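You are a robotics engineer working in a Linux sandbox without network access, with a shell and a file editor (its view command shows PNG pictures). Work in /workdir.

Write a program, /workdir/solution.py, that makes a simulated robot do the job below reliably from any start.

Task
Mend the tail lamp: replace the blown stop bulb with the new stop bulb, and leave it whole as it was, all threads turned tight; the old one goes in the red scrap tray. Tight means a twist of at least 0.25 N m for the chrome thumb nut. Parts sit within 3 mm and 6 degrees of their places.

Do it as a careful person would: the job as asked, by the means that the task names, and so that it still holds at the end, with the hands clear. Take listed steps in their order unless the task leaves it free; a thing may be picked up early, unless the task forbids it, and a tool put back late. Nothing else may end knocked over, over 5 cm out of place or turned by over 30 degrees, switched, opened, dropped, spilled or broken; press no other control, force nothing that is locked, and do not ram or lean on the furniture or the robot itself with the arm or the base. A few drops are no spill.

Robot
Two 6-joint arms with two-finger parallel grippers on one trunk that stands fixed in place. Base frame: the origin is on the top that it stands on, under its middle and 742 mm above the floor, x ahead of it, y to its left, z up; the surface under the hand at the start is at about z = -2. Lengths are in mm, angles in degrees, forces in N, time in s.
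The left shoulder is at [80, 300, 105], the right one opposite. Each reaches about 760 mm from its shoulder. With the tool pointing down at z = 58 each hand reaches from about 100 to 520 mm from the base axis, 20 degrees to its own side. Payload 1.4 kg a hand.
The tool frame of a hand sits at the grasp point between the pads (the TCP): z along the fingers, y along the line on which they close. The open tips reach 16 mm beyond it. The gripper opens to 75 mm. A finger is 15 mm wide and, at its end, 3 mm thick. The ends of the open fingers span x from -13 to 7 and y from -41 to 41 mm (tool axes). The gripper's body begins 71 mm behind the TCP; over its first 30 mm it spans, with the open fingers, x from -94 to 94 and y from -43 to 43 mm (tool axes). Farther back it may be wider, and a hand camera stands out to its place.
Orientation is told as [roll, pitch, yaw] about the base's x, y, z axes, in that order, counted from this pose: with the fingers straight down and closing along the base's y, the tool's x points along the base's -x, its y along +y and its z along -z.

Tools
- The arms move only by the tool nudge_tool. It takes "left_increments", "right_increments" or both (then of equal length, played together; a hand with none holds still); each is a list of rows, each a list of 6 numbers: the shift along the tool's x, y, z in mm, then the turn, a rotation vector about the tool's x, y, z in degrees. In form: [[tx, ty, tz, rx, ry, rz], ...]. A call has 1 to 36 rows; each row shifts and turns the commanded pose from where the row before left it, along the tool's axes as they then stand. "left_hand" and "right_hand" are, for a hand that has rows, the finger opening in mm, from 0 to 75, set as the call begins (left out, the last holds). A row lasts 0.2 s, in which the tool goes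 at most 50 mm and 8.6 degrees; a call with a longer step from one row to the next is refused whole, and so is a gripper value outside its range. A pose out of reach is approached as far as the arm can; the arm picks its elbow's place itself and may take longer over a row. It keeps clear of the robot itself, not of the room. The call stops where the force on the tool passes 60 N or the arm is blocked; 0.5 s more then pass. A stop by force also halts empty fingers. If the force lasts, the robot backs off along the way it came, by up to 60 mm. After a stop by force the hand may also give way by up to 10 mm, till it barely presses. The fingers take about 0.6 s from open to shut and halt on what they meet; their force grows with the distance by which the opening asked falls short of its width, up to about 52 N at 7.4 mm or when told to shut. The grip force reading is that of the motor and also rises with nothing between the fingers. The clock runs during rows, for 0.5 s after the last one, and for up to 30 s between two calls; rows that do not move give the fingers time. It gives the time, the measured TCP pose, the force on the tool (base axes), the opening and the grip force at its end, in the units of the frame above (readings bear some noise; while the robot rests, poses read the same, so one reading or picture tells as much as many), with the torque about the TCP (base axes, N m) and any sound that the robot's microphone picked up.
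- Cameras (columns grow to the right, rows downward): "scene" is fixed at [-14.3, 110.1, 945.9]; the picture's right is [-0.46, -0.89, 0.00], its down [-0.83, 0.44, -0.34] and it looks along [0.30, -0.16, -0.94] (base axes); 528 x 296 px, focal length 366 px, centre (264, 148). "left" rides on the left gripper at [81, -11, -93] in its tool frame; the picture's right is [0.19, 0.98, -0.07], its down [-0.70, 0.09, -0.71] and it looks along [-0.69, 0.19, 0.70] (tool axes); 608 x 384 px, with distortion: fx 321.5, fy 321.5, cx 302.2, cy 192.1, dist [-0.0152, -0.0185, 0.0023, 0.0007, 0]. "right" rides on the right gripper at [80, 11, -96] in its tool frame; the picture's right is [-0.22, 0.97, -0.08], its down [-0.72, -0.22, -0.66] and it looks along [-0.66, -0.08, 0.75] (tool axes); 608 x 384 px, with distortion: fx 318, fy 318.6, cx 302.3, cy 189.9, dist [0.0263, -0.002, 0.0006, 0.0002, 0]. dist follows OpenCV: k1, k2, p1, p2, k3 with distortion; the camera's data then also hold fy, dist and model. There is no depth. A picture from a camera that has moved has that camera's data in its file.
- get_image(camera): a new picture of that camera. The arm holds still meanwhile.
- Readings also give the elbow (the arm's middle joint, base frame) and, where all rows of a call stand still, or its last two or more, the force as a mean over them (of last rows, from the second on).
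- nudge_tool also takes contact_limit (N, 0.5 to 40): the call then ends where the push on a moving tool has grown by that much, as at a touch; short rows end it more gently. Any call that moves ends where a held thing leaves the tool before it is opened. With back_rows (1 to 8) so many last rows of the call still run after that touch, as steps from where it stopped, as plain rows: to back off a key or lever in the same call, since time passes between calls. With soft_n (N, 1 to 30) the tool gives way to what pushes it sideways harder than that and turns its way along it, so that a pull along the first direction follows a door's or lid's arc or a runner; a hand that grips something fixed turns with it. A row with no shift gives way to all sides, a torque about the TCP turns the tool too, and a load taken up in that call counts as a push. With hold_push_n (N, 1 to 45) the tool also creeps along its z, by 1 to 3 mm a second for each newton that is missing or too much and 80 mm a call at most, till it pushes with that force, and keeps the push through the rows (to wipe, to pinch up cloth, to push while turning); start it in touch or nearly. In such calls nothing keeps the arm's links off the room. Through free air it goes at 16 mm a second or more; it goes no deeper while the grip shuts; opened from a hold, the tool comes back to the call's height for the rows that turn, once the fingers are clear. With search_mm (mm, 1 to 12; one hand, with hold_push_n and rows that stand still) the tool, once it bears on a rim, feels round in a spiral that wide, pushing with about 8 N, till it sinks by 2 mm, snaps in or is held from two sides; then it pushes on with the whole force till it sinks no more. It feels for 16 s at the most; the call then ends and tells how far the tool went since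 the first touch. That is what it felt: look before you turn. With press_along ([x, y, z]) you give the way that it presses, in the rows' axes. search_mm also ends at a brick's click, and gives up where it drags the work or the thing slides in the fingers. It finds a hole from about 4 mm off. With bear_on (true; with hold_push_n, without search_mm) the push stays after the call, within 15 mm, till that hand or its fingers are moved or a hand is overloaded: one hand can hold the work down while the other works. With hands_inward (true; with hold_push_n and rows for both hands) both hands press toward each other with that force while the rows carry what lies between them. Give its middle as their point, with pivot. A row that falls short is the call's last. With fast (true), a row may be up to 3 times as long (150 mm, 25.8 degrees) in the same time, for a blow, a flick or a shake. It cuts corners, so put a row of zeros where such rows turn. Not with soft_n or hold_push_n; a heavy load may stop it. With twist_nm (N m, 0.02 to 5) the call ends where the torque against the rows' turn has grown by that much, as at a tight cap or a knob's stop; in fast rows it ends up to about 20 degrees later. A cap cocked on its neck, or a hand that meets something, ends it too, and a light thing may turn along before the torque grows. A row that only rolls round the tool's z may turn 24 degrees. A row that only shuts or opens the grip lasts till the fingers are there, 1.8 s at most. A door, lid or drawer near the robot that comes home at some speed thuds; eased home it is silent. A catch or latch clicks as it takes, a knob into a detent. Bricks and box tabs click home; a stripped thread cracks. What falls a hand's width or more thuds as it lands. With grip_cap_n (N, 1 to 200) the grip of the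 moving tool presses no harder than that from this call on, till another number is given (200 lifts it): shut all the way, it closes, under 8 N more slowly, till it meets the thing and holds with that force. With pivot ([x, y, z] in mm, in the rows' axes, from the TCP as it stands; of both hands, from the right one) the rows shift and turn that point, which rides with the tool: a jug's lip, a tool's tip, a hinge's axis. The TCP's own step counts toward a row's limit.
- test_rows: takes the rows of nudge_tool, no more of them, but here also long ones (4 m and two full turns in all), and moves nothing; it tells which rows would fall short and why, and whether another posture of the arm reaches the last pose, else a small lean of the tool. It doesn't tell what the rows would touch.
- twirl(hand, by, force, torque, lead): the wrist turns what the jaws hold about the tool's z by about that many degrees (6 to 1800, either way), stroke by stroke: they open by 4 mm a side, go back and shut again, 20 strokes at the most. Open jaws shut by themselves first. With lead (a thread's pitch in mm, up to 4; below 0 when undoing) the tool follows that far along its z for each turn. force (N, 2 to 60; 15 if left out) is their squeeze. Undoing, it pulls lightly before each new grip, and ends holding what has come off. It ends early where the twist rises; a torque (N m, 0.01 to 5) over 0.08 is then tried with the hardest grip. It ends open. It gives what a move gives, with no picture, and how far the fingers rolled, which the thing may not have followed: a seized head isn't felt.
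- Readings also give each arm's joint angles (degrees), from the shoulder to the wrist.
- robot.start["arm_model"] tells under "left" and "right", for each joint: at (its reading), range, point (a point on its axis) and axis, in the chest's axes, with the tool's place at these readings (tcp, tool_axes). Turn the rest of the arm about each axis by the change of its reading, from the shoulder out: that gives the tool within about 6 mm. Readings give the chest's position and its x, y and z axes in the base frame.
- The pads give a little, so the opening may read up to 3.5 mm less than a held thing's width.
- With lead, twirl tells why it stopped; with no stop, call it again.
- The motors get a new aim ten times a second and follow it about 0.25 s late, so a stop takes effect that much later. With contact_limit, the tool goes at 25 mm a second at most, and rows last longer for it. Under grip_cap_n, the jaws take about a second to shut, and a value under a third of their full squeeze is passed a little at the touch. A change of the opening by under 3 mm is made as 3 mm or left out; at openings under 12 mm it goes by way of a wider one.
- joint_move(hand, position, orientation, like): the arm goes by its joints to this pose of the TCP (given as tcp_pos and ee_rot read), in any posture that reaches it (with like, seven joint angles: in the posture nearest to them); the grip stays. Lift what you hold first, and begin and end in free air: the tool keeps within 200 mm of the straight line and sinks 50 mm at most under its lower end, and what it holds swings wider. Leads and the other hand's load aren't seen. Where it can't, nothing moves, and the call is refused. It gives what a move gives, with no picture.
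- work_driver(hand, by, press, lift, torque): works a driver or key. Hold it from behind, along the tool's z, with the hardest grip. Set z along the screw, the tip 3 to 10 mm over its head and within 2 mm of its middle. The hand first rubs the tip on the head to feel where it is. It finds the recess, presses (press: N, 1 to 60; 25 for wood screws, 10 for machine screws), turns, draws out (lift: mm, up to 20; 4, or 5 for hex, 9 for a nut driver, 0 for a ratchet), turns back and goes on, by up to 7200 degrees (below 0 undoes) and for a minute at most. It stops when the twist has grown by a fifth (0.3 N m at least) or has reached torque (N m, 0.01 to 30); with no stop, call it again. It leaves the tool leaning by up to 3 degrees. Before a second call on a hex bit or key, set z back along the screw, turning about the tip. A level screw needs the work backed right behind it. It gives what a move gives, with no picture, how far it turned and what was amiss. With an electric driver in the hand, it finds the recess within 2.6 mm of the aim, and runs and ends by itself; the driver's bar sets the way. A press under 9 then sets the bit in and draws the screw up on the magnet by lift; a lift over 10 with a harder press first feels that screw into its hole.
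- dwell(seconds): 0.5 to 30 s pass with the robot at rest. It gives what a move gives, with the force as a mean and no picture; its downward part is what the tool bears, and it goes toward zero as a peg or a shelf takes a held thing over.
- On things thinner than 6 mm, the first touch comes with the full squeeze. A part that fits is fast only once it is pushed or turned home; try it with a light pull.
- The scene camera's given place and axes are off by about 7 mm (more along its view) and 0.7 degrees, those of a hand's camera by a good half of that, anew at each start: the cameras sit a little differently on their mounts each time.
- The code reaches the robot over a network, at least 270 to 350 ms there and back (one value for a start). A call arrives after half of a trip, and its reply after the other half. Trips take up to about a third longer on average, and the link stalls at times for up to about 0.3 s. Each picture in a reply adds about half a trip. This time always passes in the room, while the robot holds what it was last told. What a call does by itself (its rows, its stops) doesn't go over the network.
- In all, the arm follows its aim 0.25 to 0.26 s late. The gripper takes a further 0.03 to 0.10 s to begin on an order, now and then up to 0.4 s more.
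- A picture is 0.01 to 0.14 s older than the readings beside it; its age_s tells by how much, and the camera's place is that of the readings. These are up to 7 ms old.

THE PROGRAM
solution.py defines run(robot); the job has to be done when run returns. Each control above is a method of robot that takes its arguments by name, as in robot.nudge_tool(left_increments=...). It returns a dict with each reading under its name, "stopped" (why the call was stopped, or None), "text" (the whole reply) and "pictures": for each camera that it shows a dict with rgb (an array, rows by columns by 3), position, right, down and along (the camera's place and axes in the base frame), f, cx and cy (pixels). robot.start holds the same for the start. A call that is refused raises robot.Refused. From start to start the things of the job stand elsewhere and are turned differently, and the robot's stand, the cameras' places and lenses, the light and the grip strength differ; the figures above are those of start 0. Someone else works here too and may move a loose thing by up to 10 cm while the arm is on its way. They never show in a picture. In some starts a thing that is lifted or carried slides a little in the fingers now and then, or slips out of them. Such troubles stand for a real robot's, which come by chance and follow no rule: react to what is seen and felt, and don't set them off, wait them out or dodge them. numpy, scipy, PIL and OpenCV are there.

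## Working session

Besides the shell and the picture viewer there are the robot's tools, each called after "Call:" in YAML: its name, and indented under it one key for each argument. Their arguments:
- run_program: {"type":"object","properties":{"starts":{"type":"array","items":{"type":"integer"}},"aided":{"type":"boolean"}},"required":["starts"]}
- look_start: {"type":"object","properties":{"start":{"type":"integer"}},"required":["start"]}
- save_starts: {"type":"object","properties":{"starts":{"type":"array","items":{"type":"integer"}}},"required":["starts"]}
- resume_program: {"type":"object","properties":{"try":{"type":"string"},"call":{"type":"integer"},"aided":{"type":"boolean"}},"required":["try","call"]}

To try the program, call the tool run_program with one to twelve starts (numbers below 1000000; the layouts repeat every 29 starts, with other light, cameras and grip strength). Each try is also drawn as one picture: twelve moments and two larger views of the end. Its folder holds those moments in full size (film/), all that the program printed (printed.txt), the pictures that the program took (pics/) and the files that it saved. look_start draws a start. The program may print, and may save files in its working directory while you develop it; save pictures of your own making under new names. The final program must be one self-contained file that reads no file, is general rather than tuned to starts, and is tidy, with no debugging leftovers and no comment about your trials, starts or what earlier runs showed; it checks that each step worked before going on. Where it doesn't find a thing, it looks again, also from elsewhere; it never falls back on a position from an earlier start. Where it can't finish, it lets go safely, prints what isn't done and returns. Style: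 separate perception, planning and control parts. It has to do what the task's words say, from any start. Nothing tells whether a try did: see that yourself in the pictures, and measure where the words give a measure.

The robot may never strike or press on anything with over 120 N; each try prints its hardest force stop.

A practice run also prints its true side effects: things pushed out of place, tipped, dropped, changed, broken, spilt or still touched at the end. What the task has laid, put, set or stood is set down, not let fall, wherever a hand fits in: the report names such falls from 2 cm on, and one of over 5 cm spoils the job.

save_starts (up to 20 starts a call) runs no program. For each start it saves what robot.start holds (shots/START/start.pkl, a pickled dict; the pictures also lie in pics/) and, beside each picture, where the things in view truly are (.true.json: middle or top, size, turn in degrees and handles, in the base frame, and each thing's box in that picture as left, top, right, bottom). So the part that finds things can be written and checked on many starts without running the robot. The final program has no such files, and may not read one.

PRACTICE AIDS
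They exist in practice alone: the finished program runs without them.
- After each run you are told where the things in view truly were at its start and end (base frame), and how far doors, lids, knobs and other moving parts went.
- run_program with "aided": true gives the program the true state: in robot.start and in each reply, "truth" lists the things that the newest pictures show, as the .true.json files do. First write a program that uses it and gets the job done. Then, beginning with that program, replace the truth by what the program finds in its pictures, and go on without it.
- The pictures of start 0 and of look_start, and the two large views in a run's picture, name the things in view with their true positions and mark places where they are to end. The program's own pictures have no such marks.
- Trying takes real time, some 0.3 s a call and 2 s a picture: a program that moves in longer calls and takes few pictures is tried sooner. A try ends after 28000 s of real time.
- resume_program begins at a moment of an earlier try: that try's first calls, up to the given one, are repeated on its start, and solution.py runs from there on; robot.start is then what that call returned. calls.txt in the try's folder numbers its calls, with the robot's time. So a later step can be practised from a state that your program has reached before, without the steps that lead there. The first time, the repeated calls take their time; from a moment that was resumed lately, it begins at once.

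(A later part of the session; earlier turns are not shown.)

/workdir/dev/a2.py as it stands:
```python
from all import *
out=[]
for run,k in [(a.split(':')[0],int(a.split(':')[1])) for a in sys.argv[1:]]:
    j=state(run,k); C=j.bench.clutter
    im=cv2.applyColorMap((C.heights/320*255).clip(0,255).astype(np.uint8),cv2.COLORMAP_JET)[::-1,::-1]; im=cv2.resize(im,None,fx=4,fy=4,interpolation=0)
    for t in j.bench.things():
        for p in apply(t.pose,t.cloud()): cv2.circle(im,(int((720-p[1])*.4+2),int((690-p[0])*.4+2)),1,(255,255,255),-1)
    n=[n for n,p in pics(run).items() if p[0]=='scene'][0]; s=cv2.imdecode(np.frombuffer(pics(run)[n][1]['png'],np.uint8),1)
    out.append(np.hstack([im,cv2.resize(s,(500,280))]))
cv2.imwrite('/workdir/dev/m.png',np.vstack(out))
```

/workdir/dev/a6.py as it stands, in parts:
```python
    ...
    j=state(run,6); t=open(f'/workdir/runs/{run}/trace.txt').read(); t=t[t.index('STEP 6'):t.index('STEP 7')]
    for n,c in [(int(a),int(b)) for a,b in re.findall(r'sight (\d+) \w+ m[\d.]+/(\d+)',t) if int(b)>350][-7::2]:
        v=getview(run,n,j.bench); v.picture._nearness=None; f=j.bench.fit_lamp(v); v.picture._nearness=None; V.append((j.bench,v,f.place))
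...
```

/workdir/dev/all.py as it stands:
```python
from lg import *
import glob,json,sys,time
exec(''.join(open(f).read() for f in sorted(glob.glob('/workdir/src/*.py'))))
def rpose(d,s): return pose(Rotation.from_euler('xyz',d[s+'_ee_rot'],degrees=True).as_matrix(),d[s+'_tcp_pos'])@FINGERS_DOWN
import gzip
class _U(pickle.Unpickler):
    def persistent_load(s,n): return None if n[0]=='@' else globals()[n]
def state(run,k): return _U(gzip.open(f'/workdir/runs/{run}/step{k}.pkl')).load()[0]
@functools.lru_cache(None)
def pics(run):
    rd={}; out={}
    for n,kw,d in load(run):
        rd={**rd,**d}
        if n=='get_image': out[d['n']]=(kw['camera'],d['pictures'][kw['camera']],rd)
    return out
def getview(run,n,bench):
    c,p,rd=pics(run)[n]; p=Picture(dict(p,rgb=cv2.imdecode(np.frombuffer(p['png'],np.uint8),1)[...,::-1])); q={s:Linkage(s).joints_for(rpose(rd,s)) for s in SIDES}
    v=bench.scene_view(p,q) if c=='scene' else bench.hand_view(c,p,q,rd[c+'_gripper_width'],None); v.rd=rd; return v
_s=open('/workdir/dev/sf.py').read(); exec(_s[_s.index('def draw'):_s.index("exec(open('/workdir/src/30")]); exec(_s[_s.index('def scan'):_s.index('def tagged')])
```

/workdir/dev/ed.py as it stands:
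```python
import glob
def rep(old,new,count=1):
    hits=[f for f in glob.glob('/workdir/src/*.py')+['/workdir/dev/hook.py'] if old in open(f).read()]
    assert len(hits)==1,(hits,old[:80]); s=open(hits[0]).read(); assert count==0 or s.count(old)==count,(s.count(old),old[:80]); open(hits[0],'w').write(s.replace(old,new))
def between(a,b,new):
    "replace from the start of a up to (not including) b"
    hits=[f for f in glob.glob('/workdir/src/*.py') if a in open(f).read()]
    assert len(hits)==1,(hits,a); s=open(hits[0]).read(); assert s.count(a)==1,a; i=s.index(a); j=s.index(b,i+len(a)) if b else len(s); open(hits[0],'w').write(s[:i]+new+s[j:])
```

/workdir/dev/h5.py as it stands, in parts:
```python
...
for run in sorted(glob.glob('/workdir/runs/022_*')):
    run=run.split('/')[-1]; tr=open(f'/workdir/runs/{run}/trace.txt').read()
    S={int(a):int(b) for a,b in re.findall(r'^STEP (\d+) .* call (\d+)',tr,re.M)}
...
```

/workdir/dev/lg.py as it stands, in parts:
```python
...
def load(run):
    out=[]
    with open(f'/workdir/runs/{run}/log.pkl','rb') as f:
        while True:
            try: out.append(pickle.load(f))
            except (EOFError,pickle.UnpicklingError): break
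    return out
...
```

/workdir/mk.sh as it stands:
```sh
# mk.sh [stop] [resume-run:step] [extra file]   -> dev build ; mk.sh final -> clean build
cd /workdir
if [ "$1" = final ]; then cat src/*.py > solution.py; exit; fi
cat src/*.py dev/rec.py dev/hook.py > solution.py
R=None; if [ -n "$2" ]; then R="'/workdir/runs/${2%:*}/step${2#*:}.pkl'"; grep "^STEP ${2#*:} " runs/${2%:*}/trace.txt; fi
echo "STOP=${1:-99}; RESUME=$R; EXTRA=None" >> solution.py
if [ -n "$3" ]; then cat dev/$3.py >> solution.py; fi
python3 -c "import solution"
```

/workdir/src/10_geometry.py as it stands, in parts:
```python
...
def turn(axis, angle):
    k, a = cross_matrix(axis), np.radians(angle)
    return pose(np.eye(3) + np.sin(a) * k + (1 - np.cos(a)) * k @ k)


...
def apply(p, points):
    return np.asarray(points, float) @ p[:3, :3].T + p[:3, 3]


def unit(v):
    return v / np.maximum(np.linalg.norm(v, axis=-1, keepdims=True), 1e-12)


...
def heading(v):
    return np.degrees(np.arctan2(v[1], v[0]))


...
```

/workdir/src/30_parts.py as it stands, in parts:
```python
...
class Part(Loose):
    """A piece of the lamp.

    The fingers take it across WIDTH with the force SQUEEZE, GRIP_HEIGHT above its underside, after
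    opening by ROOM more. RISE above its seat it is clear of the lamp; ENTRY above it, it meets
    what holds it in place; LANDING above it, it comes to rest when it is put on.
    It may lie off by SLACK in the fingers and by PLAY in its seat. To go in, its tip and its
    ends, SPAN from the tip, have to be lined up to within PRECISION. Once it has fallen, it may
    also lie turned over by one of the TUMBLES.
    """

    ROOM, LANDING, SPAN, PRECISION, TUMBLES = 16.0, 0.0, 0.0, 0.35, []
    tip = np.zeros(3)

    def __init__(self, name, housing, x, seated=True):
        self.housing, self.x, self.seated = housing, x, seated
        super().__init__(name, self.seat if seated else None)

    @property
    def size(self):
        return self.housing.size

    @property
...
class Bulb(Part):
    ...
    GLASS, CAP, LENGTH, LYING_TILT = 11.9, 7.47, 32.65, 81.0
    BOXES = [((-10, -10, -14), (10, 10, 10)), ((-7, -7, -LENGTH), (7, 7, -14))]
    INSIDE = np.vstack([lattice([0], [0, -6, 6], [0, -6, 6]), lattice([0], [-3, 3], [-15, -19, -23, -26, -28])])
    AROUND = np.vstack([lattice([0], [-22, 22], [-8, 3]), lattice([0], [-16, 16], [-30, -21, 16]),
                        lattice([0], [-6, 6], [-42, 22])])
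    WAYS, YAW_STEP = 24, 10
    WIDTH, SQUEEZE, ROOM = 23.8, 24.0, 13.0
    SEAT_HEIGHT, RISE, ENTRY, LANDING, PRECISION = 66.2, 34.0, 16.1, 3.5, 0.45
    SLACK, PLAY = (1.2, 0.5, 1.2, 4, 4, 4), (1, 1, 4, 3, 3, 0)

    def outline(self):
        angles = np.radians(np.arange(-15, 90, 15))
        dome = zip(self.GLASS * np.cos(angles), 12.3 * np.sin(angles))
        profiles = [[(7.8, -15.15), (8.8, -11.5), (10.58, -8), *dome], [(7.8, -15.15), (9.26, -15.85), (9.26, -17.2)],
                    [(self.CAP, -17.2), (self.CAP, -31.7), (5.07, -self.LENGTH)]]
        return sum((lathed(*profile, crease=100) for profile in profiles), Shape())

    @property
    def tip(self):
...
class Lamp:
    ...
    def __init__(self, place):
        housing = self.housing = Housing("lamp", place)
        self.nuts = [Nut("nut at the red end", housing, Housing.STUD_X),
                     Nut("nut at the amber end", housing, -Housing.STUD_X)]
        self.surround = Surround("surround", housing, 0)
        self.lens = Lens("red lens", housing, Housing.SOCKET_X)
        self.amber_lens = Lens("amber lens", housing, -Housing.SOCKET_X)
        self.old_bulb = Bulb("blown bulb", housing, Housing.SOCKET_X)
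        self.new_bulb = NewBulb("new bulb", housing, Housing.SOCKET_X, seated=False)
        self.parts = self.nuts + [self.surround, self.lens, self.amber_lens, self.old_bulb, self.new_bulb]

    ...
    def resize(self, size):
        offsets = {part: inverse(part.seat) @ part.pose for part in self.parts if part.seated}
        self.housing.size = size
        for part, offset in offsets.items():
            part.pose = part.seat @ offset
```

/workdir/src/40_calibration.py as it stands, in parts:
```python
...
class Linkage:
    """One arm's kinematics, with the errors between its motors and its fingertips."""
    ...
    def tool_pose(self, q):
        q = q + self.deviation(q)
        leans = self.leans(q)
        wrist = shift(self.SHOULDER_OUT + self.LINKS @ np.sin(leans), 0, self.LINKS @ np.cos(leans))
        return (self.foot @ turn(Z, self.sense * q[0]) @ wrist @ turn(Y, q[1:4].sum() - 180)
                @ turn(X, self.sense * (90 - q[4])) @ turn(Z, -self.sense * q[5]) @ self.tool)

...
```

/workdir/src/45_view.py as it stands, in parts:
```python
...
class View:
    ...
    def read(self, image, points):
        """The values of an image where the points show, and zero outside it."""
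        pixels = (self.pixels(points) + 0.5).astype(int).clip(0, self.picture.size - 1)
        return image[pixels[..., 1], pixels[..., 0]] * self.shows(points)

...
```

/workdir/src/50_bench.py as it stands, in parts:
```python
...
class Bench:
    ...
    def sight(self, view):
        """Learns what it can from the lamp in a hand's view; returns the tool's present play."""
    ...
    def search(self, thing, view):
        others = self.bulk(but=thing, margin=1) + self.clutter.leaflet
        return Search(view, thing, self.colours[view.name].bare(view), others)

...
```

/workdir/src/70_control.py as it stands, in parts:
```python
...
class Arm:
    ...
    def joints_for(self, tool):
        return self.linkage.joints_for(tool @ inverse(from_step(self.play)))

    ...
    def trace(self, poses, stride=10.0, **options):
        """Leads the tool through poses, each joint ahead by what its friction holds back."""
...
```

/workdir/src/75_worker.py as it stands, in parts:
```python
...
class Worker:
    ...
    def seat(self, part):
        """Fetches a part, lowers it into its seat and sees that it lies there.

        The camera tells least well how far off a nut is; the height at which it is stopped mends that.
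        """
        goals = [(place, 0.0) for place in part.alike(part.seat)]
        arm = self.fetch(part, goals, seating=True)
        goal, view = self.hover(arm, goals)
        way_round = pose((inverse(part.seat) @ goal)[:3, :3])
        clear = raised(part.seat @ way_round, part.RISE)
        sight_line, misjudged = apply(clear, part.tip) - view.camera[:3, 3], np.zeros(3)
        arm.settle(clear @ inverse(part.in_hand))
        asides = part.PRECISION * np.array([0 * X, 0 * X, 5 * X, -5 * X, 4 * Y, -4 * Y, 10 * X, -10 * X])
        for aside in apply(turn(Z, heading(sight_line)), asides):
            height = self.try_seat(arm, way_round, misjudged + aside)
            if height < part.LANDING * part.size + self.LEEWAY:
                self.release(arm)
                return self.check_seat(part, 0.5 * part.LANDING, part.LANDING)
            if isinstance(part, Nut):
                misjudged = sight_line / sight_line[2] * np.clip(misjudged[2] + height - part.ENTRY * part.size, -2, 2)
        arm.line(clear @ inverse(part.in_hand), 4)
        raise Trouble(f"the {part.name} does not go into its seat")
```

```bash
cd /workdir; for s in 132 129 130 131; do echo == $s; awk '/^STEP 6/,/^STEP 7/' runs/029_start$s/trace.txt | awk '/^hover.*tilt 0.0/,0' | grep '^hover\|^inhand\|^dip\|^rub\|^ease\|^inseat' | sed 's/new bulb//; s/  */ /g' | awk '/^inhand/{sub(/\] \[.*ERR/,"] ERR")} !/^ease/{print}' | cut -c1-100; done
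```

```text
== 132
hover [294.9 -36.3 72.5] tilt 0.0 yaw 96.6 q [ 28. -6. 126. 30. 37. -54.]
inhand [(0.65, 117), (0.65, 114)] ERR [-0. -3.2 0.3] ttilt 3
dip 1 calls [-0.27 0.76 17.4 0.67 0. ] [-1.8 -0.2 1.4]
rub 1 calls [ 0.42 1. 17.19 0.97 0. ] [0.1 0.3 1.9]
inhand [(0.67, 115), (0.68, 115)] ERR [ 0.8 -3.4 0.5] ttilt 3
dip 2 calls [ 2.38 1.14 18.19 0.41 0. ] [-0.4 0.5 1.1]
rub 1 calls [ 3.86 3.17 17.68 0.17 0. ] [-2.7 0. 1.8]
inhand [(0.68, 114), (0.7, 112)] ERR [ 0.7 -2.5 1.1] ttilt 1
dip 6 calls [ 0.07 2.71 17.91 0.25 -0. ] [-1.5 -0.5 0.9]
rub 1 calls [ 1.84 5.25 17.79 0.16 0. ] [ 0.7 -1. 2. ]
inhand [(0.66, 115), (0.66, 115)] ERR [ 0.9 -3.4 1. ] ttilt 0
dip 3 calls [ 1.75 -0.68 17.82 0.38 0. ] [-1.5 -1.1 1.8]
rub 1 calls [-0.35 -0.93 17.71 1.73 -0. ] [2.5 0.2 3. ]
inhand [(0.68, 115), (0.67, 115)] ERR [ 0.6 -3.2 1.4] ttilt 1
dip 3 calls [-1. 2.08 18. 1.01 -0. ] [-1.6 -0.4 0.6]
rub 1 calls [ 1.28 2.11 17.69 0.67 0. ] [-2.2 -0.1 1. ]
inhand [(0.67, 113), (0.68, 114)] ERR [ 0.4 -2.6 0.6] ttilt 0
dip 4 calls [ 2.23 1.84 17.85 0.72 0. ] [-1.3 -0.9 0.8]
rub 1 calls [ 5.17 3.71 17.46 0.31 0. ] [1. 0.9 2.3]
inhand [(0.65, 114), (0.67, 114)] ERR [ 0.5 -1.2 0.1] ttilt 1
dip 5 calls [ 1.11 6.63 17.93 1.08 -0. ] [-0.6 -0.2 0.5]
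rub 1 calls [ 3.59 7.13 17.42 0.81 -0. ] [-1.4 -1.6 1.9]
inhand [(0.68, 112), (0.68, 112)] ERR [ 0.3 -2.8 0.8] ttilt 0
dip 5 calls [ 0.22 -3.72 16.37 0.9 0. ] [-0.6 0.3 0.8]
rub 1 calls [ 0.12 -3.57 9.66 0.99 0. ] [ 1. 1.2 -1.4]
inseat 354 m0.70/88 [ 0.93 0.24 2.45 -1.05 -1.37 -0. ] ERR [ 0.2 -1.3 1.1] ttilt 0
inseat 376 m0.66/65 [-0.38 -0.39 1.54 -0.18 -0.5 0. ] ERR [-0.4 0.1 1.2] ttilt 0
== 129
hover [292.7 -47.8 71.5] tilt 0.0 yaw 86.8 q [ 29. -8. 131. 17. 45. -39.]
inhand [(0.65, 107), (0.65, 106)] ERR [-1.3 -4.4 1.5] ttilt 0
dip 7 calls [ 0.21 1.82 18.62 0.99 0. ] [-1.8 -1.3 1.8]
rub 1 calls [ 2.61 2.99 18.01 0.61 0. ] [0.8 0. 2.4]
inhand [(0.65, 106), (0.66, 100)] ERR [-0.2 -3.8 1.3] ttilt 1
dip 3 calls [ 0.88 2.13 18.13 0.26 -0. ] [-1.5 0.1 2.5]
rub 1 calls [ 4.7 3.69 17.89 0.14 -0. ] [0.4 1.2 2.6]
inhand [(0.64, 109), (0.63, 109)] ERR [-0.5 -3.2 1.4] ttilt 1
dip 6 calls [ 1.26 5. 17.89 0.28 0. ] [-2.5 -1. 2.5]
rub 1 calls [ 5.46 6.3 17.69 0.8 0. ] [1.8 0.4 2.6]
inhand [(0.66, 107), (0.66, 107)] ERR [-0.7 -3.6 0.7] ttilt 0
dip 1 calls [ 0.61 -2.24 17.86 0.89 0. ] [-2.3 -2.1 3. ]
rub 1 calls [-0.88 -4.02 8.09 2.12 0. ] [ 0.3 -0.1 -0.6]
inseat 327 m0.61/80 [ 0.02 -0.37 2.13 -0.66 -0.4 0. ] ERR [-0.9 -0.9 0.7] ttilt 0
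inseat 342 m0.70/63 [-0.51 -0.38 1.5 0.52 0.91 -0. ] ERR [-0.6 -0.1 1. ] ttilt 0
== 130
hover [263.9 -71.6 70.7] tilt 0.0 yaw 89.9 q [ 25. -10. 129. 31. 41. -52.]
inhand [(0.7, 101), (0.69, 102)] ERR [-0.2 -3.3 1. ] ttilt 1
dip 7 calls [ 2.15 1.85 17.51 0.44 0. ] [-3.3 0.4 2.5]
rub 1 calls [ 5.25 3.27 17.48 0.37 -0. ] [ 0.6 -0.8 1.9]
inhand [(0.7, 100), (0.7, 100)] ERR [ 0.1 -2.9 1.1] ttilt 1
dip 4 calls [ 0.6 2.8 17.62 0.98 0. ] [-0.5 -1. 2.6]
rub 1 calls [ 4.11 5.53 17.2 0.27 0. ] [-1.9 -0.1 2.1]
inhand [(0.65, 103), (0.66, 103)] ERR [ 0.6 -2.2 0.7] ttilt 1
dip 6 calls [ 0.52 3.4 17.58 0.41 0. ] [-1.8 -0.8 1.1]
rub 1 calls [ 3.54 4.48 17.75 0.83 0. ] [-0.8 -0.6 2.9]
inhand [(0.68, 95), (0.69, 85)] ERR [-0.3 -2.2 1.2] ttilt 1
dip 2 calls [ 0.25 -2.13 16.32 1.18 0. ] [-3.7 -2.6 1.9]
rub 1 calls [-0.22 -3.57 9.3 2.25 0. ] [-0.4 -0.5 -0.6]
inseat 350 m0.64/79 [ 1.29 -0.24 2.5 -0.22 2.15 -0. ] ERR [ 0.6 -1.1 1.2] ttilt 0
inseat 366 m0.59/60 [-0.36 -0.06 1.21 -1.35 -0.11 0. ] ERR [0.5 0.1 0.9] ttilt 0
== 131
hover [234.9 17.6 62.8] tilt 0.0 yaw 104.3 q [ 44. -3. 126. 17. 41. -43.]
inhand [(0.6, 88), (0.58, 85)] ERR [ 0.5 -2.7 1.2] ttilt 3
dip 3 calls [ 2.24 3.62 16.23 0.64 0. ] [-1.5 -0.9 1.3]
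rub 1 calls [ 5.36 6.3 16.02 1.14 0. ] [-0.9 0.8 1.2]
inhand [(0.58, 81), (0.57, 79)] ERR [ 0.6 -2.8 1.1] ttilt 0
dip 3 calls [ 0.37 3.02 15.69 0.34 0. ] [-1.9 -1.7 2.4]
rub 1 calls [ 3.8 5.23 15.57 0.39 0. ] [-1.5 -0.3 1.9]
inhand [(0.56, 90), (0.58, 83)] ERR [ 0. -2.8 1.6] ttilt 2
dip 3 calls [-0.03 4.11 15.63 1.13 0. ] [-2. -1.2 1.9]
rub 1 calls [ 2.29 6.95 15.4 0.87 0. ] [0.1 0.5 2.7]
inhand [(0.64, 91), (0.62, 94)] ERR [ 0.8 -3.3 1.5] ttilt 1
dip 6 calls [ 0.23 -2.92 12.01 0.19 0. ] [-0.9 -0.5 0.3]
inseat 317 m0.66/73 [ 1.43 0.35 2.31 -1.44 2.57 -0. ] ERR [-0.3 -1.6 1.2] ttilt 0
inseat 343 m0.48/54 [-0.3 -0.17 2.6 0.55 2.33 -0. ] ERR [0.6 0.1 2.6] ttilt 0
```

```bash
cd /workdir; for d in runs/02[029]*; do echo $(basename $d) $(grep 'true size' $d/trace.txt | cut -c11-16) $(grep '^sight' $d/trace.txt | tail -1 | sed 's/.*size//') $(awk '/^STEP 6/,/^STEP 7/' $d/trace.txt | awk '/^hover.*tilt 0.0/,0' | awk '/^hover/{sub(/.* q /,"");q=$0} /^sight/&&!n{s=$3" "$4} /^inhand/&&!n{sub(/.*ERR/,"");sub(/ttilt.*/,"");e=$0} /^dip/{n++} END{print s,q,e,"dips",n}'); done; python3 - <<'E'
import glob,json,numpy as np
R=[]
for f in glob.glob('/workdir/shots/*/pics/*scene.true.json'):
    d=json.load(open(f)); d=d if isinstance(d,list) else d.get('things',d); T={t['name']:t for t in d}
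    if 'new stop bulb' in T: R.append((T['chrome lamp surround']['size'][0],*T['new stop bulb']['size']))
print(sorted(set(R)))
E
```

```text
020_start116 [252.0 252.7 z 3.7 right m0.40/503 [ 18. -17. 131. 41. 48. -56.] [0.3 0.7 0.5] dips 1
020_start117 [265.0 265.1 z 0.7 right m0.41/480 [ 59. -2. 126. 6. 58. -23.] [1. 1.1 1.2] dips 1
020_start118 [254.0 255.4 z 2.9 left m0.40/693 [ 62. -18. 133. 52. 137. 77.] [2. 1.4 1. ] dips 2
020_start120 [257.0 258.3 z 2.1 right m0.50/322 [ 32. -17. 133. 32. 46. -49.] [-0.3 1.7 1.7] dips 1
022_start121 [243.0 242.9 z 4.1 right m0.55/513 [ 58. 7. 113. 9. 86. -5.] [-0.1 -0.2 1.3] dips 1
022_start122 [280.0 279.9 z 0.2 right m0.51/361 [ 67. 5. 113. 12. 66. -13.] [-0.2 0.5 0.9] dips 1
022_start123 [246.0 245.8 z 6.5 right m0.60/390 [ 28. -5. 128. 22. 41. -49.] [-0.6 -0.3 2.1] dips 1
022_start124 [268.0 268.1 z 4.4 right m0.52/375 [ 60. 0. 126. -4. 91. 0.] [1.6 1.6 1.9] dips 2
022_start125 [252.0 252.8 z 3.0 left m0.59/546 [ 72. 12. 104. 38. 137. 59.] [0.3 0.2 0.6] dips 1
022_start126 [249.0 249.2 z 5.7 right m0.54/315 [ 17. -14. 133. 38. 37. -64.] [0.8 1.2 1.7] dips 1
029_start127 [255.0 256.2 z 3.3 right m0.59/487 [ 61. -1. 126. -2. 79. -7.] [-0.5 -0.6 1.4] dips 1
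029_start128 [245.0 246.0 z 4.5 right m0.52/487 [ 15. -16. 134. 35. 40. -55.] [-0.1 -1.6 0.9] dips 2
029_start129 [281.0 281.1 z 9.1 right m0.48/332 [ 29. -8. 131. 17. 45. -39.] [-1.3 -4.4 1.5] dips 4
029_start130 [276.0 276.7 z 9.1 right m0.50/404 [ 25. -10. 129. 31. 41. -52.] [-0.2 -3.3 1. ] dips 4
029_start131 [246.0 246.5 z 1.4 right m0.54/439 [ 44. -3. 126. 17. 41. -43.] [ 0.5 -2.7 1.2] dips 4
029_start132 [284.0 284.8 z 5.7 right m0.51/323 [ 28. -6. 126. 30. 37. -54.] [-0. -3.2 0.3] dips 8
[(243.0, 22.0, 22.0, 41.0), (245.0, 22.0, 22.0, 42.0), (246.0, 22.0, 22.0, 42.0), (246.0, 23.0, 23.0, 42.0), (247.0, 23.0, 23.0, 42.0), (248.0, 23.0, 23.0, 42.0), (249.0, 23.0, 23.0, 42.0), (252.0, 23.0, 23.0, 43.0), (254.0, 23.0, 23.0, 43.0), (255.0, 23.0, 23.0, 43.0), (256.0, 23.0, 23.0, 44.0), (257.0, 24.0, 24.0, 44.0), (258.0, 24.0, 24.0, 44.0), (260.0, 24.0, 24.0, 44.0), (264.0, 24.0, 24.0, 45.0), (265.0, 24.0, 24.0, 45.0), (266.0, 24.0, 24.0, 45.0), (268.0, 25.0, 25.0, 46.0), (270.0, 25.0, 25.0, 46.0), (271.0, 25.0, 25.0, 46.0), (276.0, 25.0, 25.0, 47.0), (280.0, 26.0, 26.0, 47.0), (281.0, 26.0, 26.0, 48.0), (284.0, 26.0, 26.0, 48.0)]
```

```bash
cd /workdir/dev; cat > c1.py <<'E'
from a1 import *
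import re
L=[]
for run in '029_start132 029_start129 029_start130 029_start131 022_start123 020_start120'.split():
    t=open(f'/workdir/runs/{run}/trace.txt').read(); t=t[t.index('STEP 6'):]; n=int(re.findall(r'sight (\d+)',t[:t.index('\ndip')])[-1])
    F=[kw for nm,kw,d in load(run) if nm=='fit' and kw['n']==n]; im=cv2.imdecode(np.frombuffer(pics(run)[n][1]['png'],np.uint8),1); pics.cache_clear()
    px=F[1]['px']; c=px.mean(0).astype(int)-[66,66]; im=cv2.resize(im[c[1]:c[1]+132,c[0]:c[0]+132],None,fx=3,fy=3,interpolation=cv2.INTER_CUBIC)
    for f,col in ((F[0],(255,0,255)),(F[1],(0,255,0))):
        for p in (f['px']-c+.5)*3: cv2.circle(im,tuple(p.astype(int)),1,col,-1)
    cv2.putText(im,f'{run[-3:]} {n}',(2,14),0,.5,(0,255,255)); L.append(im)
cv2.imwrite('m.png',np.vstack([np.hstack(L[:3]),np.hstack(L[3:])]))
E
python3 c1.py
```

```text
(no output)
```

View /workdir/dev/m.png

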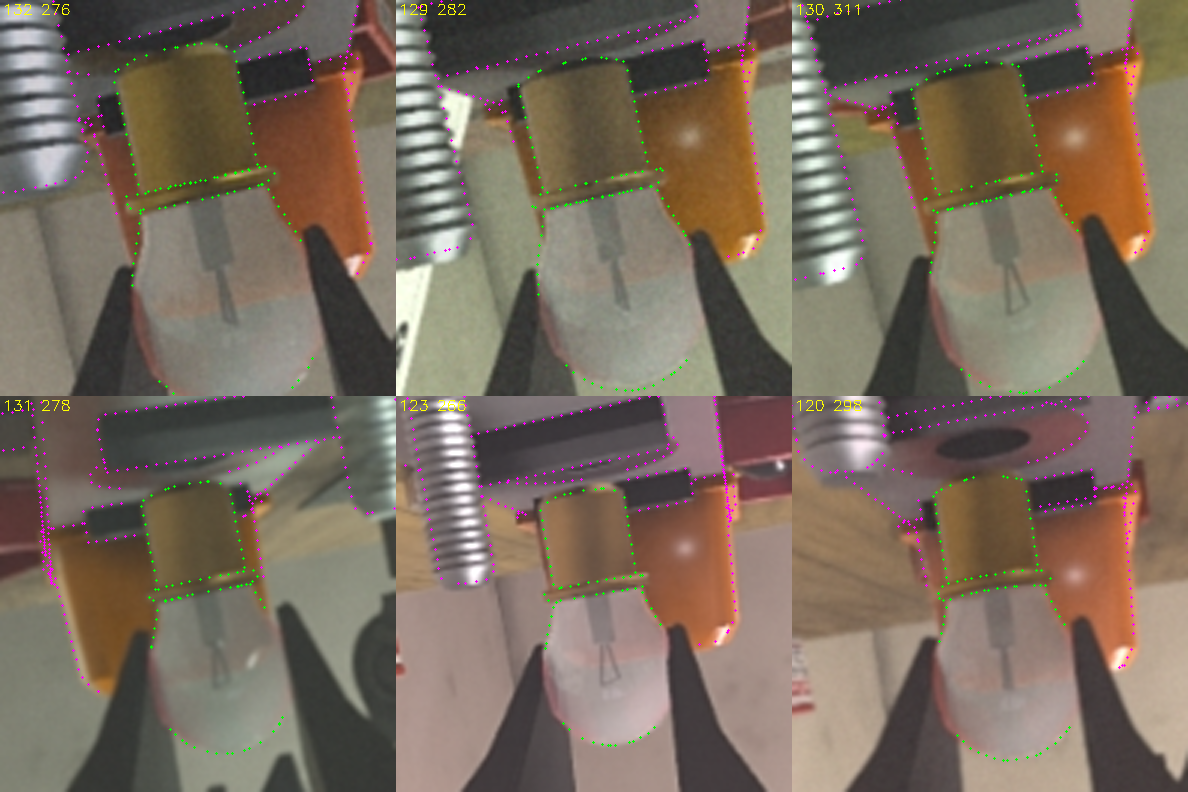

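```bash
cd /workdir/dev; cat > c1.py <<'E'
from a1 import *
import re
for d in sorted(glob.glob('/workdir/runs/02[029]*')):
    run=d.split('/')[-1]; b=state(run,6).bench
    t=open(d+'/trace.txt').read(); t=t[t.index('STEP 6'):t.index('STEP 7')]; out=[]
    for l in t.split('\n'):
        if l.startswith('sight'): n=int(l.split()[1])
        if l.startswith(('inhand','inseat')) and 'ERR' in l and float(l.split()[-1])<20:
            c,p,rd=pics(run)[n]; T=b.calibration.linkages[c].tool_pose(Linkage(c).joints_for(rpose(rd,c))); u=unit(apply(T,12*Z)-apply(T,b.calibration.mounts[c][:3,3]))
            e=np.array(re.search(r'ERR \[([^\]]*)',l)[1].split(),float)-0.5*Z; out.append(f"{l[2]}{e@u:.1f}")
        if l.startswith('dip'): out.append('|')
    print(run[-3:],u,' '.join(out)); pics.cache_clear()
E
python3 c1.py
```

```text
116 [ 0.1 -0.6 -0.8] h1.5 h0.7 | s-1.2 s-0.2
117 [ 0.4 -0.6 -0.7] h0.8 h1.2 | s-0.9 s-2.3 s-0.6
118 [ 0.6 -0.3 -0.7] h3.1 h2.3 | h2.2 | s0.2 s-2.0 s-0.6
120 [ 0.2 -0.6 -0.8] h1.3 h1.6 | s-0.5 s-1.3
121 [-0.4 -0.5 -0.8] h0.0 h-0.3 | s-1.4 s-1.0
122 [ 0.3 -0.5 -0.8] h1.1 h0.5 | s-1.7 s0.7
123 [ 0.2 -0.6 -0.8] h1.2 h-0.3 | s-0.5 s-0.8
124 [-0.5 -0.4 -0.8] h2.5 h2.4 | h1.5 | s-0.2 s-2.0
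125 [ 0.2 -0.6 -0.8] h0.0 h0.3 | s-1.2 s-1.1
126 [ 0.2 -0.6 -0.8] h1.8 h1.4 | s-1.0 s-0.3
127 [-0.3 -0.5 -0.8] h1.1 h-0.8 | s-0.8 s-1.4
128 [ 0.2 -0.6 -0.8] h-1.9 h-1.6 | h-0.5 | s-1.2 s-0.3
129 [ 0.2 -0.6 -0.8] h-2.8 h-4.4 | h-3.7 | h-3.1 | h-3.6 | s-1.0 s-0.4
130 [ 0.2 -0.6 -0.8] h-1.2 h-3.2 | h-2.8 | h-2.1 | h-2.1 | s-1.0 s-0.3
131 [-0.2 -0.6 -0.8] h0.5 h-2.7 | h-2.8 | h-2.7 | h-3.3 | s-1.4 s-1.8
132 [ 0.3 -0.5 -0.8] h0.5 h-3.2 | h-3.4 | h-2.4 | h-3.3 | h-3.1 | h-2.6 | h-1.2 | h-2.8 | s-1.2 s-0.7
```

```bash
cd /workdir; for s in 029_start132 029_start131 029_start130 029_start129 022_start124 020_start118; do echo == $s; awk '/^STEP 6/,/^dip/' runs/$s/trace.txt | grep '^sight\|^inhand' | tail -6 | sed 's/new bulb//; s/  */ /g; s/size.*//' | cut -c1-120; done; cat src/40_calibration.py | sed -n '75,156p'
```

```text
== 029_start132
sight 268 right m0.00/0 play [0. 0. 0. 0. 0. 0.] 
inhand [(0.7, 99), (0.72, 98)] [ 0.3 -0.35 -0.05 0.17 -0.35 0. ] ERR [ 0.2 0.4 -0.8] ttilt 81
sight 271 right m0.65/317 play [ 0.25 0.17 -0.49 -0.24 0.03 0.18] 
inhand [(0.65, 97), (0.64, 100)] [-0.27 0.06 -0.11 -1. -1.36 -0. ] ERR [0.7 0.5 0.9] ttilt 1
sight 276 right m0.51/323 play [ 0.51 0.02 -1.01 -0.07 -0.08 0.02] 
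inhand [(0.65, 117), (0.65, 114)] [-2.24 0.22 -0.52 1.33 5.15 0. ] ERR [-0. -3.2 0.3] ttilt 3
== 029_start131
sight 270 right m0.00/0 play [0. 0. 0. 0. 0. 0.] 
inhand [(0.6, 90), (0.63, 90)] [-0.76 -0.3 1.2 0.06 0.47 -0. ] ERR [-0.5 -0.9 0.8] ttilt 81
sight 273 right m0.63/369 play [ 0.02 0.73 -0.02 0.05 0.41 -0.32] 
inhand [(0.61, 77), (0.62, 92)] [-1.3 0.09 0.39 -0.67 -3.53 -0. ] ERR [-0.3 0.4 1.6] ttilt 1
sight 278 right m0.54/439 play [ 0.13 -0.2 -0.8 -0.04 0.27 -0.16] 
inhand [(0.6, 88), (0.58, 85)] [-1.8 0.21 -0.34 0.28 3.01 0. ] ERR [ 0.5 -2.7 1.2] ttilt 3
== 029_start130
sight 302 right m0.59/169 play [ 0.08 -0.01 0.54 0.08 -0.37 0.21] 
inhand [(0.74, 86), (0.72, 109)] [-0.17 -0.26 0.02 0.48 -2.41 -0. ] ERR [ 0.3 0.6 -1.5] ttilt 81
sight 305 right m0.67/298 play [ 0.19 -0.87 -0.46 -0.12 -0.01 -0.02] 
inhand [(0.63, 102), (0.63, 101)] [-1.83 0.23 -0.34 0.27 2.96 0. ] ERR [ 0.8 -1.3 1. ] ttilt 2
sight 311 right m0.50/404 play [ 0.43 -0.65 -1.04 0.21 -0.13 -0.09] 
inhand [(0.7, 101), (0.69, 102)] [-0.51 0.15 -0.03 -0.01 -0.22 -0. ] ERR [-0.2 -3.3 1. ] ttilt 1
== 029_start129
sight 275 right m0.53/336 play [ 0.01 0.59 0.05 0.12 -0.11 -0.01] 
inhand [(0.69, 101), (0.69, 100)] [-0.34 -0.29 -0.82 1.47 0.43 0. ] ERR [-1.2 -1. 0.5] ttilt 81
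sight 278 right m0.57/260 play [-0.13 0.04 0.35 -0.18 -0.06 -0.26] 
inhand [(0.56, 91), (0.62, 110)] [-3.42 0.57 -0.32 -0.13 -0.31 0. ] ERR [-0.2 -2.8 -0.1] ttilt 1
sight 282 right m0.48/332 play [ 0.24 -0.61 -1.6 0.2 0.1 -0.09] 
inhand [(0.65, 107), (0.65, 106)] [ 0.14 -0.04 0.07 -0.11 0.02 0. ] ERR [-1.3 -4.4 1.5] ttilt 0
== 022_start124
sight 269 right m0.00/0 play [0. 0. 0. 0. 0. 0.] 
inhand [(0.6, 93), (0.63, 95)] [ 1. -0.25 0.27 0.52 0.07 0. ] ERR [-0.2 -2.8 -4.2] ttilt 82
sight 272 right m0.51/260 play [ 0.22 -0.61 0.06 -0.1 0. -0.08] 
inhand [(0.5, 92), (0.52, 100)] [-1.05 0.2 -0.1 0.72 -0.58 -0. ] ERR [2.2 1.4 1.3] ttilt 1
sight 276 right m0.52/375 play [ 0.15 0.9 -0.23 -0.01 0.04 -0.37] 
inhand [(0.55, 78), (0.56, 78)] [ 0.3 -0.15 0.3 -0.31 -3.1 0. ] ERR [1.6 1.6 1.9] ttilt 2
== 020_start118
sight 331 left m0.42/390 play [-0.95 -0.63 0.85 -0.1 -0.08 -0.13] 
inhand [(0.53, 79), (0.57, 80)] [ 1.24 0.22 -0.42 0.01 -1.67 -0. ] ERR [-0.4 2.1 -3. ] ttilt 81
sight 334 left m0.39/617 play [0. 0. 0. 0. 0. 0.] 
inhand [(0.51, 82), (0.52, 101)] [ 0.52 0.27 -0.19 0.11 -3.43 -0. ] ERR [3.1 1.1 3.2] ttilt 3
sight 340 left m0.40/693 play [1.39 0.21 1.13 0.04 0.51 0.7 ] 
inhand [(0.59, 82), (0.59, 82)] [-0.28 0.18 -0.03 -0.52 1.22 0. ] ERR [2. 1.4 1. ] ttilt 6


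class Sighting:
    """The lamp as one hand camera saw it at given joint readings."""

    PLAY = np.array([0.7, 0.7, 0.5, 0.2, 0.2, 0.2])

    def __init__(self, side, q, in_tool, information, size):
        self.side, self.q, self.in_tool, self.size = side, q, in_tool, size
        carry = spread_about(inverse(in_tool), np.ones(6))
        information = carry.T @ information @ carry
        self.weight = np.linalg.solve(np.eye(6) + information * self.PLAY ** 2, information)
        self.linear = None


class Calibration:
    """Both arms' errors and the lamp's size, from all sightings of the lamp.

    The bench frame, in which all places are told, lies near the robot's base frame but is tied to
    the lamp, with z = 0 on the bench. stand is the base frame in it.
    """

    def __init__(self, mounts, lamp):
        self.mounts, self.sightings = mounts, []
        self.lamp = shift(z=-lamp[2, 3]) @ lamp
        self.mean = np.r_[np.zeros(2 * len(Linkage.SPREAD)), lamp[:3, 3], heading(lamp[:3, 0]), 1.0]
        self.spread = np.r_[Linkage.SPREAD, Linkage.SPREAD, 15, 15, 4, 4, 0.05]
        self.state, self.covariance = np.zeros(len(self.mean)), np.eye(len(self.mean))
        self.linkages, self.stand, self.size = self._unpack(self.state)

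    def _unpack(self, state):
        values = self.mean + self.spread * state
        stand = self.lamp @ inverse(flat_pose(*values[-5:-1]))
        linkages = {side: Linkage(side, errors, stand) for side, errors in zip(SIDES, values[:-5].reshape(2, -1))}
        return linkages, stand, values[-1]

    def _lamp_in_camera(self, model, side, q, size):
        """Where a lamp of that size would be to look as the model has it."""
        linkages, _, true_size = model
        place = inverse(linkages[side].tool_pose(q) @ self.mounts[side]) @ self.lamp
        place[:3, 3] *= size / true_size
        return place

    def _miss(self, model, sighting):
        """The step from the tool's pose by the model to its pose by the sighting."""
        expected = self.mounts[sighting.side] @ self._lamp_in_camera(model, sighting.side, sighting.q, sighting.size)
        return step_between(inverse(expected), inverse(sighting.in_tool))

    def _neighbours(self):
        return [self._unpack(self.state + 1e-3 * axis) for axis in np.eye(len(self.state))]

    def expect(self, side, q):
        """The lamp's likely pose in a hand camera's axes and the spread of that pose."""
        place, *others = (self._lamp_in_camera(model, side, q, self.size)
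                          for model in [self._unpack(self.state)] + self._neighbours())
        slopes = np.array([step_between(place, other) for other in others]).T * 1e3
        doubt = 1.5 * slopes @ self.covariance @ slopes.T + np.diag([1.5] * 3 + [0.5] * 3) ** 2
        return place, np.linalg.cholesky(doubt)

    def add(self, side, q, fit):
        """Takes a fit of the lamp in; returns the tool's present play, as a step in its axes."""
        new = Sighting(side, q, self.mounts[side] @ fit.place, fit.information, self.size)
        self.sightings.append(new)
        for turn_number in range(4):
            model, neighbours = self._unpack(self.state), None
            normal, pull = np.eye(len(self.state)), -self.state
            for sighting in self.sightings:
                if sighting.linear is None or np.abs(sighting.linear[0] - self.state).max() > 0.4:
                    neighbours = neighbours or self._neighbours()
                    miss = self._miss(model, sighting)
                    slopes = np.array([self._miss(other, sighting) - miss for other in neighbours]).T * 1e3
                    sighting.linear = self.state, miss, slopes
                state, miss, slopes = sighting.linear
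                miss = miss + slopes @ (self.state - state)
                weight = sighting.weight / (1 + miss @ sighting.weight @ miss / 20 if turn_number else 1)
                normal, pull = normal + slopes.T @ weight @ slopes, pull - slopes.T @ weight @ miss
            self.covariance = np.linalg.inv(normal)
            self.state = self.state + self.covariance @ pull
        model = self.linkages, self.stand, self.size = self._unpack(self.state)
        return Sighting.PLAY ** 2 * (new.weight @ self._miss(model, new))
```

```bash
cd /workdir/dev && cat > e1.py <<'E'
from ed import *
rep('''    ends, SPAN from the tip, have to be lined up to within PRECISION. Once it has fallen, it may
    also lie turned over by one of the TUMBLES.
''','''    ends, SPAN from the tip, have to be lined up to within PRECISION. In that unit, AIMS tell
    where it is tried in turn, along and across the camera's line of sight. Once it has fallen,
    it may also lie turned over by one of the TUMBLES.
''')
rep('''0.35, []
    tip = np.zeros(3)
''','''0.35, []
    AIMS = [(0, 0), (0, 0), (5, 0), (-5, 0), (0, 4), (0, -4), (10, 0), (-10, 0)]
    tip = np.zeros(3)
''')
rep('''    SLACK, PLAY = (1.2, 0.5, 1.2, 4, 4, 4), (1, 1, 4, 3, 3, 0)
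''','''    SLACK, PLAY = (1.2, 0.5, 1.2, 4, 4, 4), (1, 1, 4, 3, 3, 0)
    AIMS = [(-3, 0), (-9, 0), (3, 0), (-4, 4), (-4, -4), (-14, 0), (8, 0), (-7, 0)]
''')
rep('''        asides = part.PRECISION * np.array([0 * X, 0 * X, 5 * X, -5 * X, 4 * Y, -4 * Y, 10 * X, -10 * X])
        for aside in apply(turn(Z, heading(sight_line)), asides):
''','''        for aside in apply(turn(Z, heading(sight_line)), part.PRECISION * np.dot(part.AIMS, [X, Y])):
''')
E
python3 e1.py; cd ..; grep -B12 'TROUBLE 38' runs/029_start132/trace.txt | cut -c1-150; sh mk.sh
```

```text
sight 32 left m0.62/575 play [-0.16  0.34 -0.04 -0.03 -0.08  0.05] size 285.9 z 4.0
  #33 nudge left=2 left_hand=75.0 t=74.4 [139.3 148.5 130. ] [-34.3 -35.    0.2] [-2.1 -0.4  1.4] w 75.1 0.0 
  #34 get_i camera=left 
sight 34 left m0.60/578 play [-0.    0.21 -0.05  0.02 -0.03  0.13] size 285.9 z 3.9
leads scrap tray [[265.0, 185.0], [250.0, 233.0]] 8.3
  #35 nudge left=4 left_hand=75.0 t=86.2 [142.  146.8 191.2] [-34.4 -35.    0.2] [-1.2 -0.1 -3.8] w 75.1 0.0 
  #36 nudge left=10 left_hand=75.0 t=89.1 [185.5 261.8 179.9] [  9.4 -17.9 -67.4] [-1.2  0.8 -2.9] w 75.1 0.1 
  #37 nudge left=4 left_hand=75.0 t=90.7 [184.2 261.  117. ] [  9.3 -18.  -67.3] [1.2 0.2 1.5] w 75.1 0.1 
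  #38 get_i camera=left 
sight 38 left m0.54/276 play [ 0.52  0.16  0.19  0.07  0.08 -0.19] size 285.6 z 3.7
confirm scrap tray 38 m0.56 score 0.86 [256.  197.    3.5] tilt 0.6 yaw 107.5 
leads new bulb [[216.0, -300.0], [406.0, -229.0], [658.0, -283.0], [463.0, -238.0]] 11.1
TROUBLE 38 the hand has no free way
```

```bash
cd /workdir; grep -A9 'TROUBLE 38' runs/029_start132/trace.txt | cut -c1-150; cd dev; python3 a2.py 029_start132:1 029_start130:1
```

```text
TROUBLE 38 the hand has no free way
  #39 nudge left=17 t=114.9 [157.  434.4 172.9] [ 0.  -2.8 54.3] [-1.2 -1.5 -1.2] w 75.1 0.0 
  #40 nudge right=12 right_hand=75.0 t=118.2 [ 187.8 -335.5  110.6] [ 8.   9.8 29.4] [-0.2 -0.2  0.7] w 75.1 0.1 
  #41 get_i camera=right 
sight 41 right m0.62/10 play [0. 0. 0. 0. 0. 0.] size 285.6 z 3.7
confirm new bulb 41 m0.62 score 0.89 [ 214.7 -294.8   10.3] tilt 80.9 yaw 105.8 
true size [284.0, 63.0, 10.0]
STEP 1 take off the nut at the amber end call 41 t 118.2 cpu 52
carry surround right 16.0 direct [290.1   5.1  76.2] tilt 10.0 yaw 96.6 1.2 s
stroke left [290. 490.] [275.5 132.3  87.3] tilt 0.0 yaw -83.4
```

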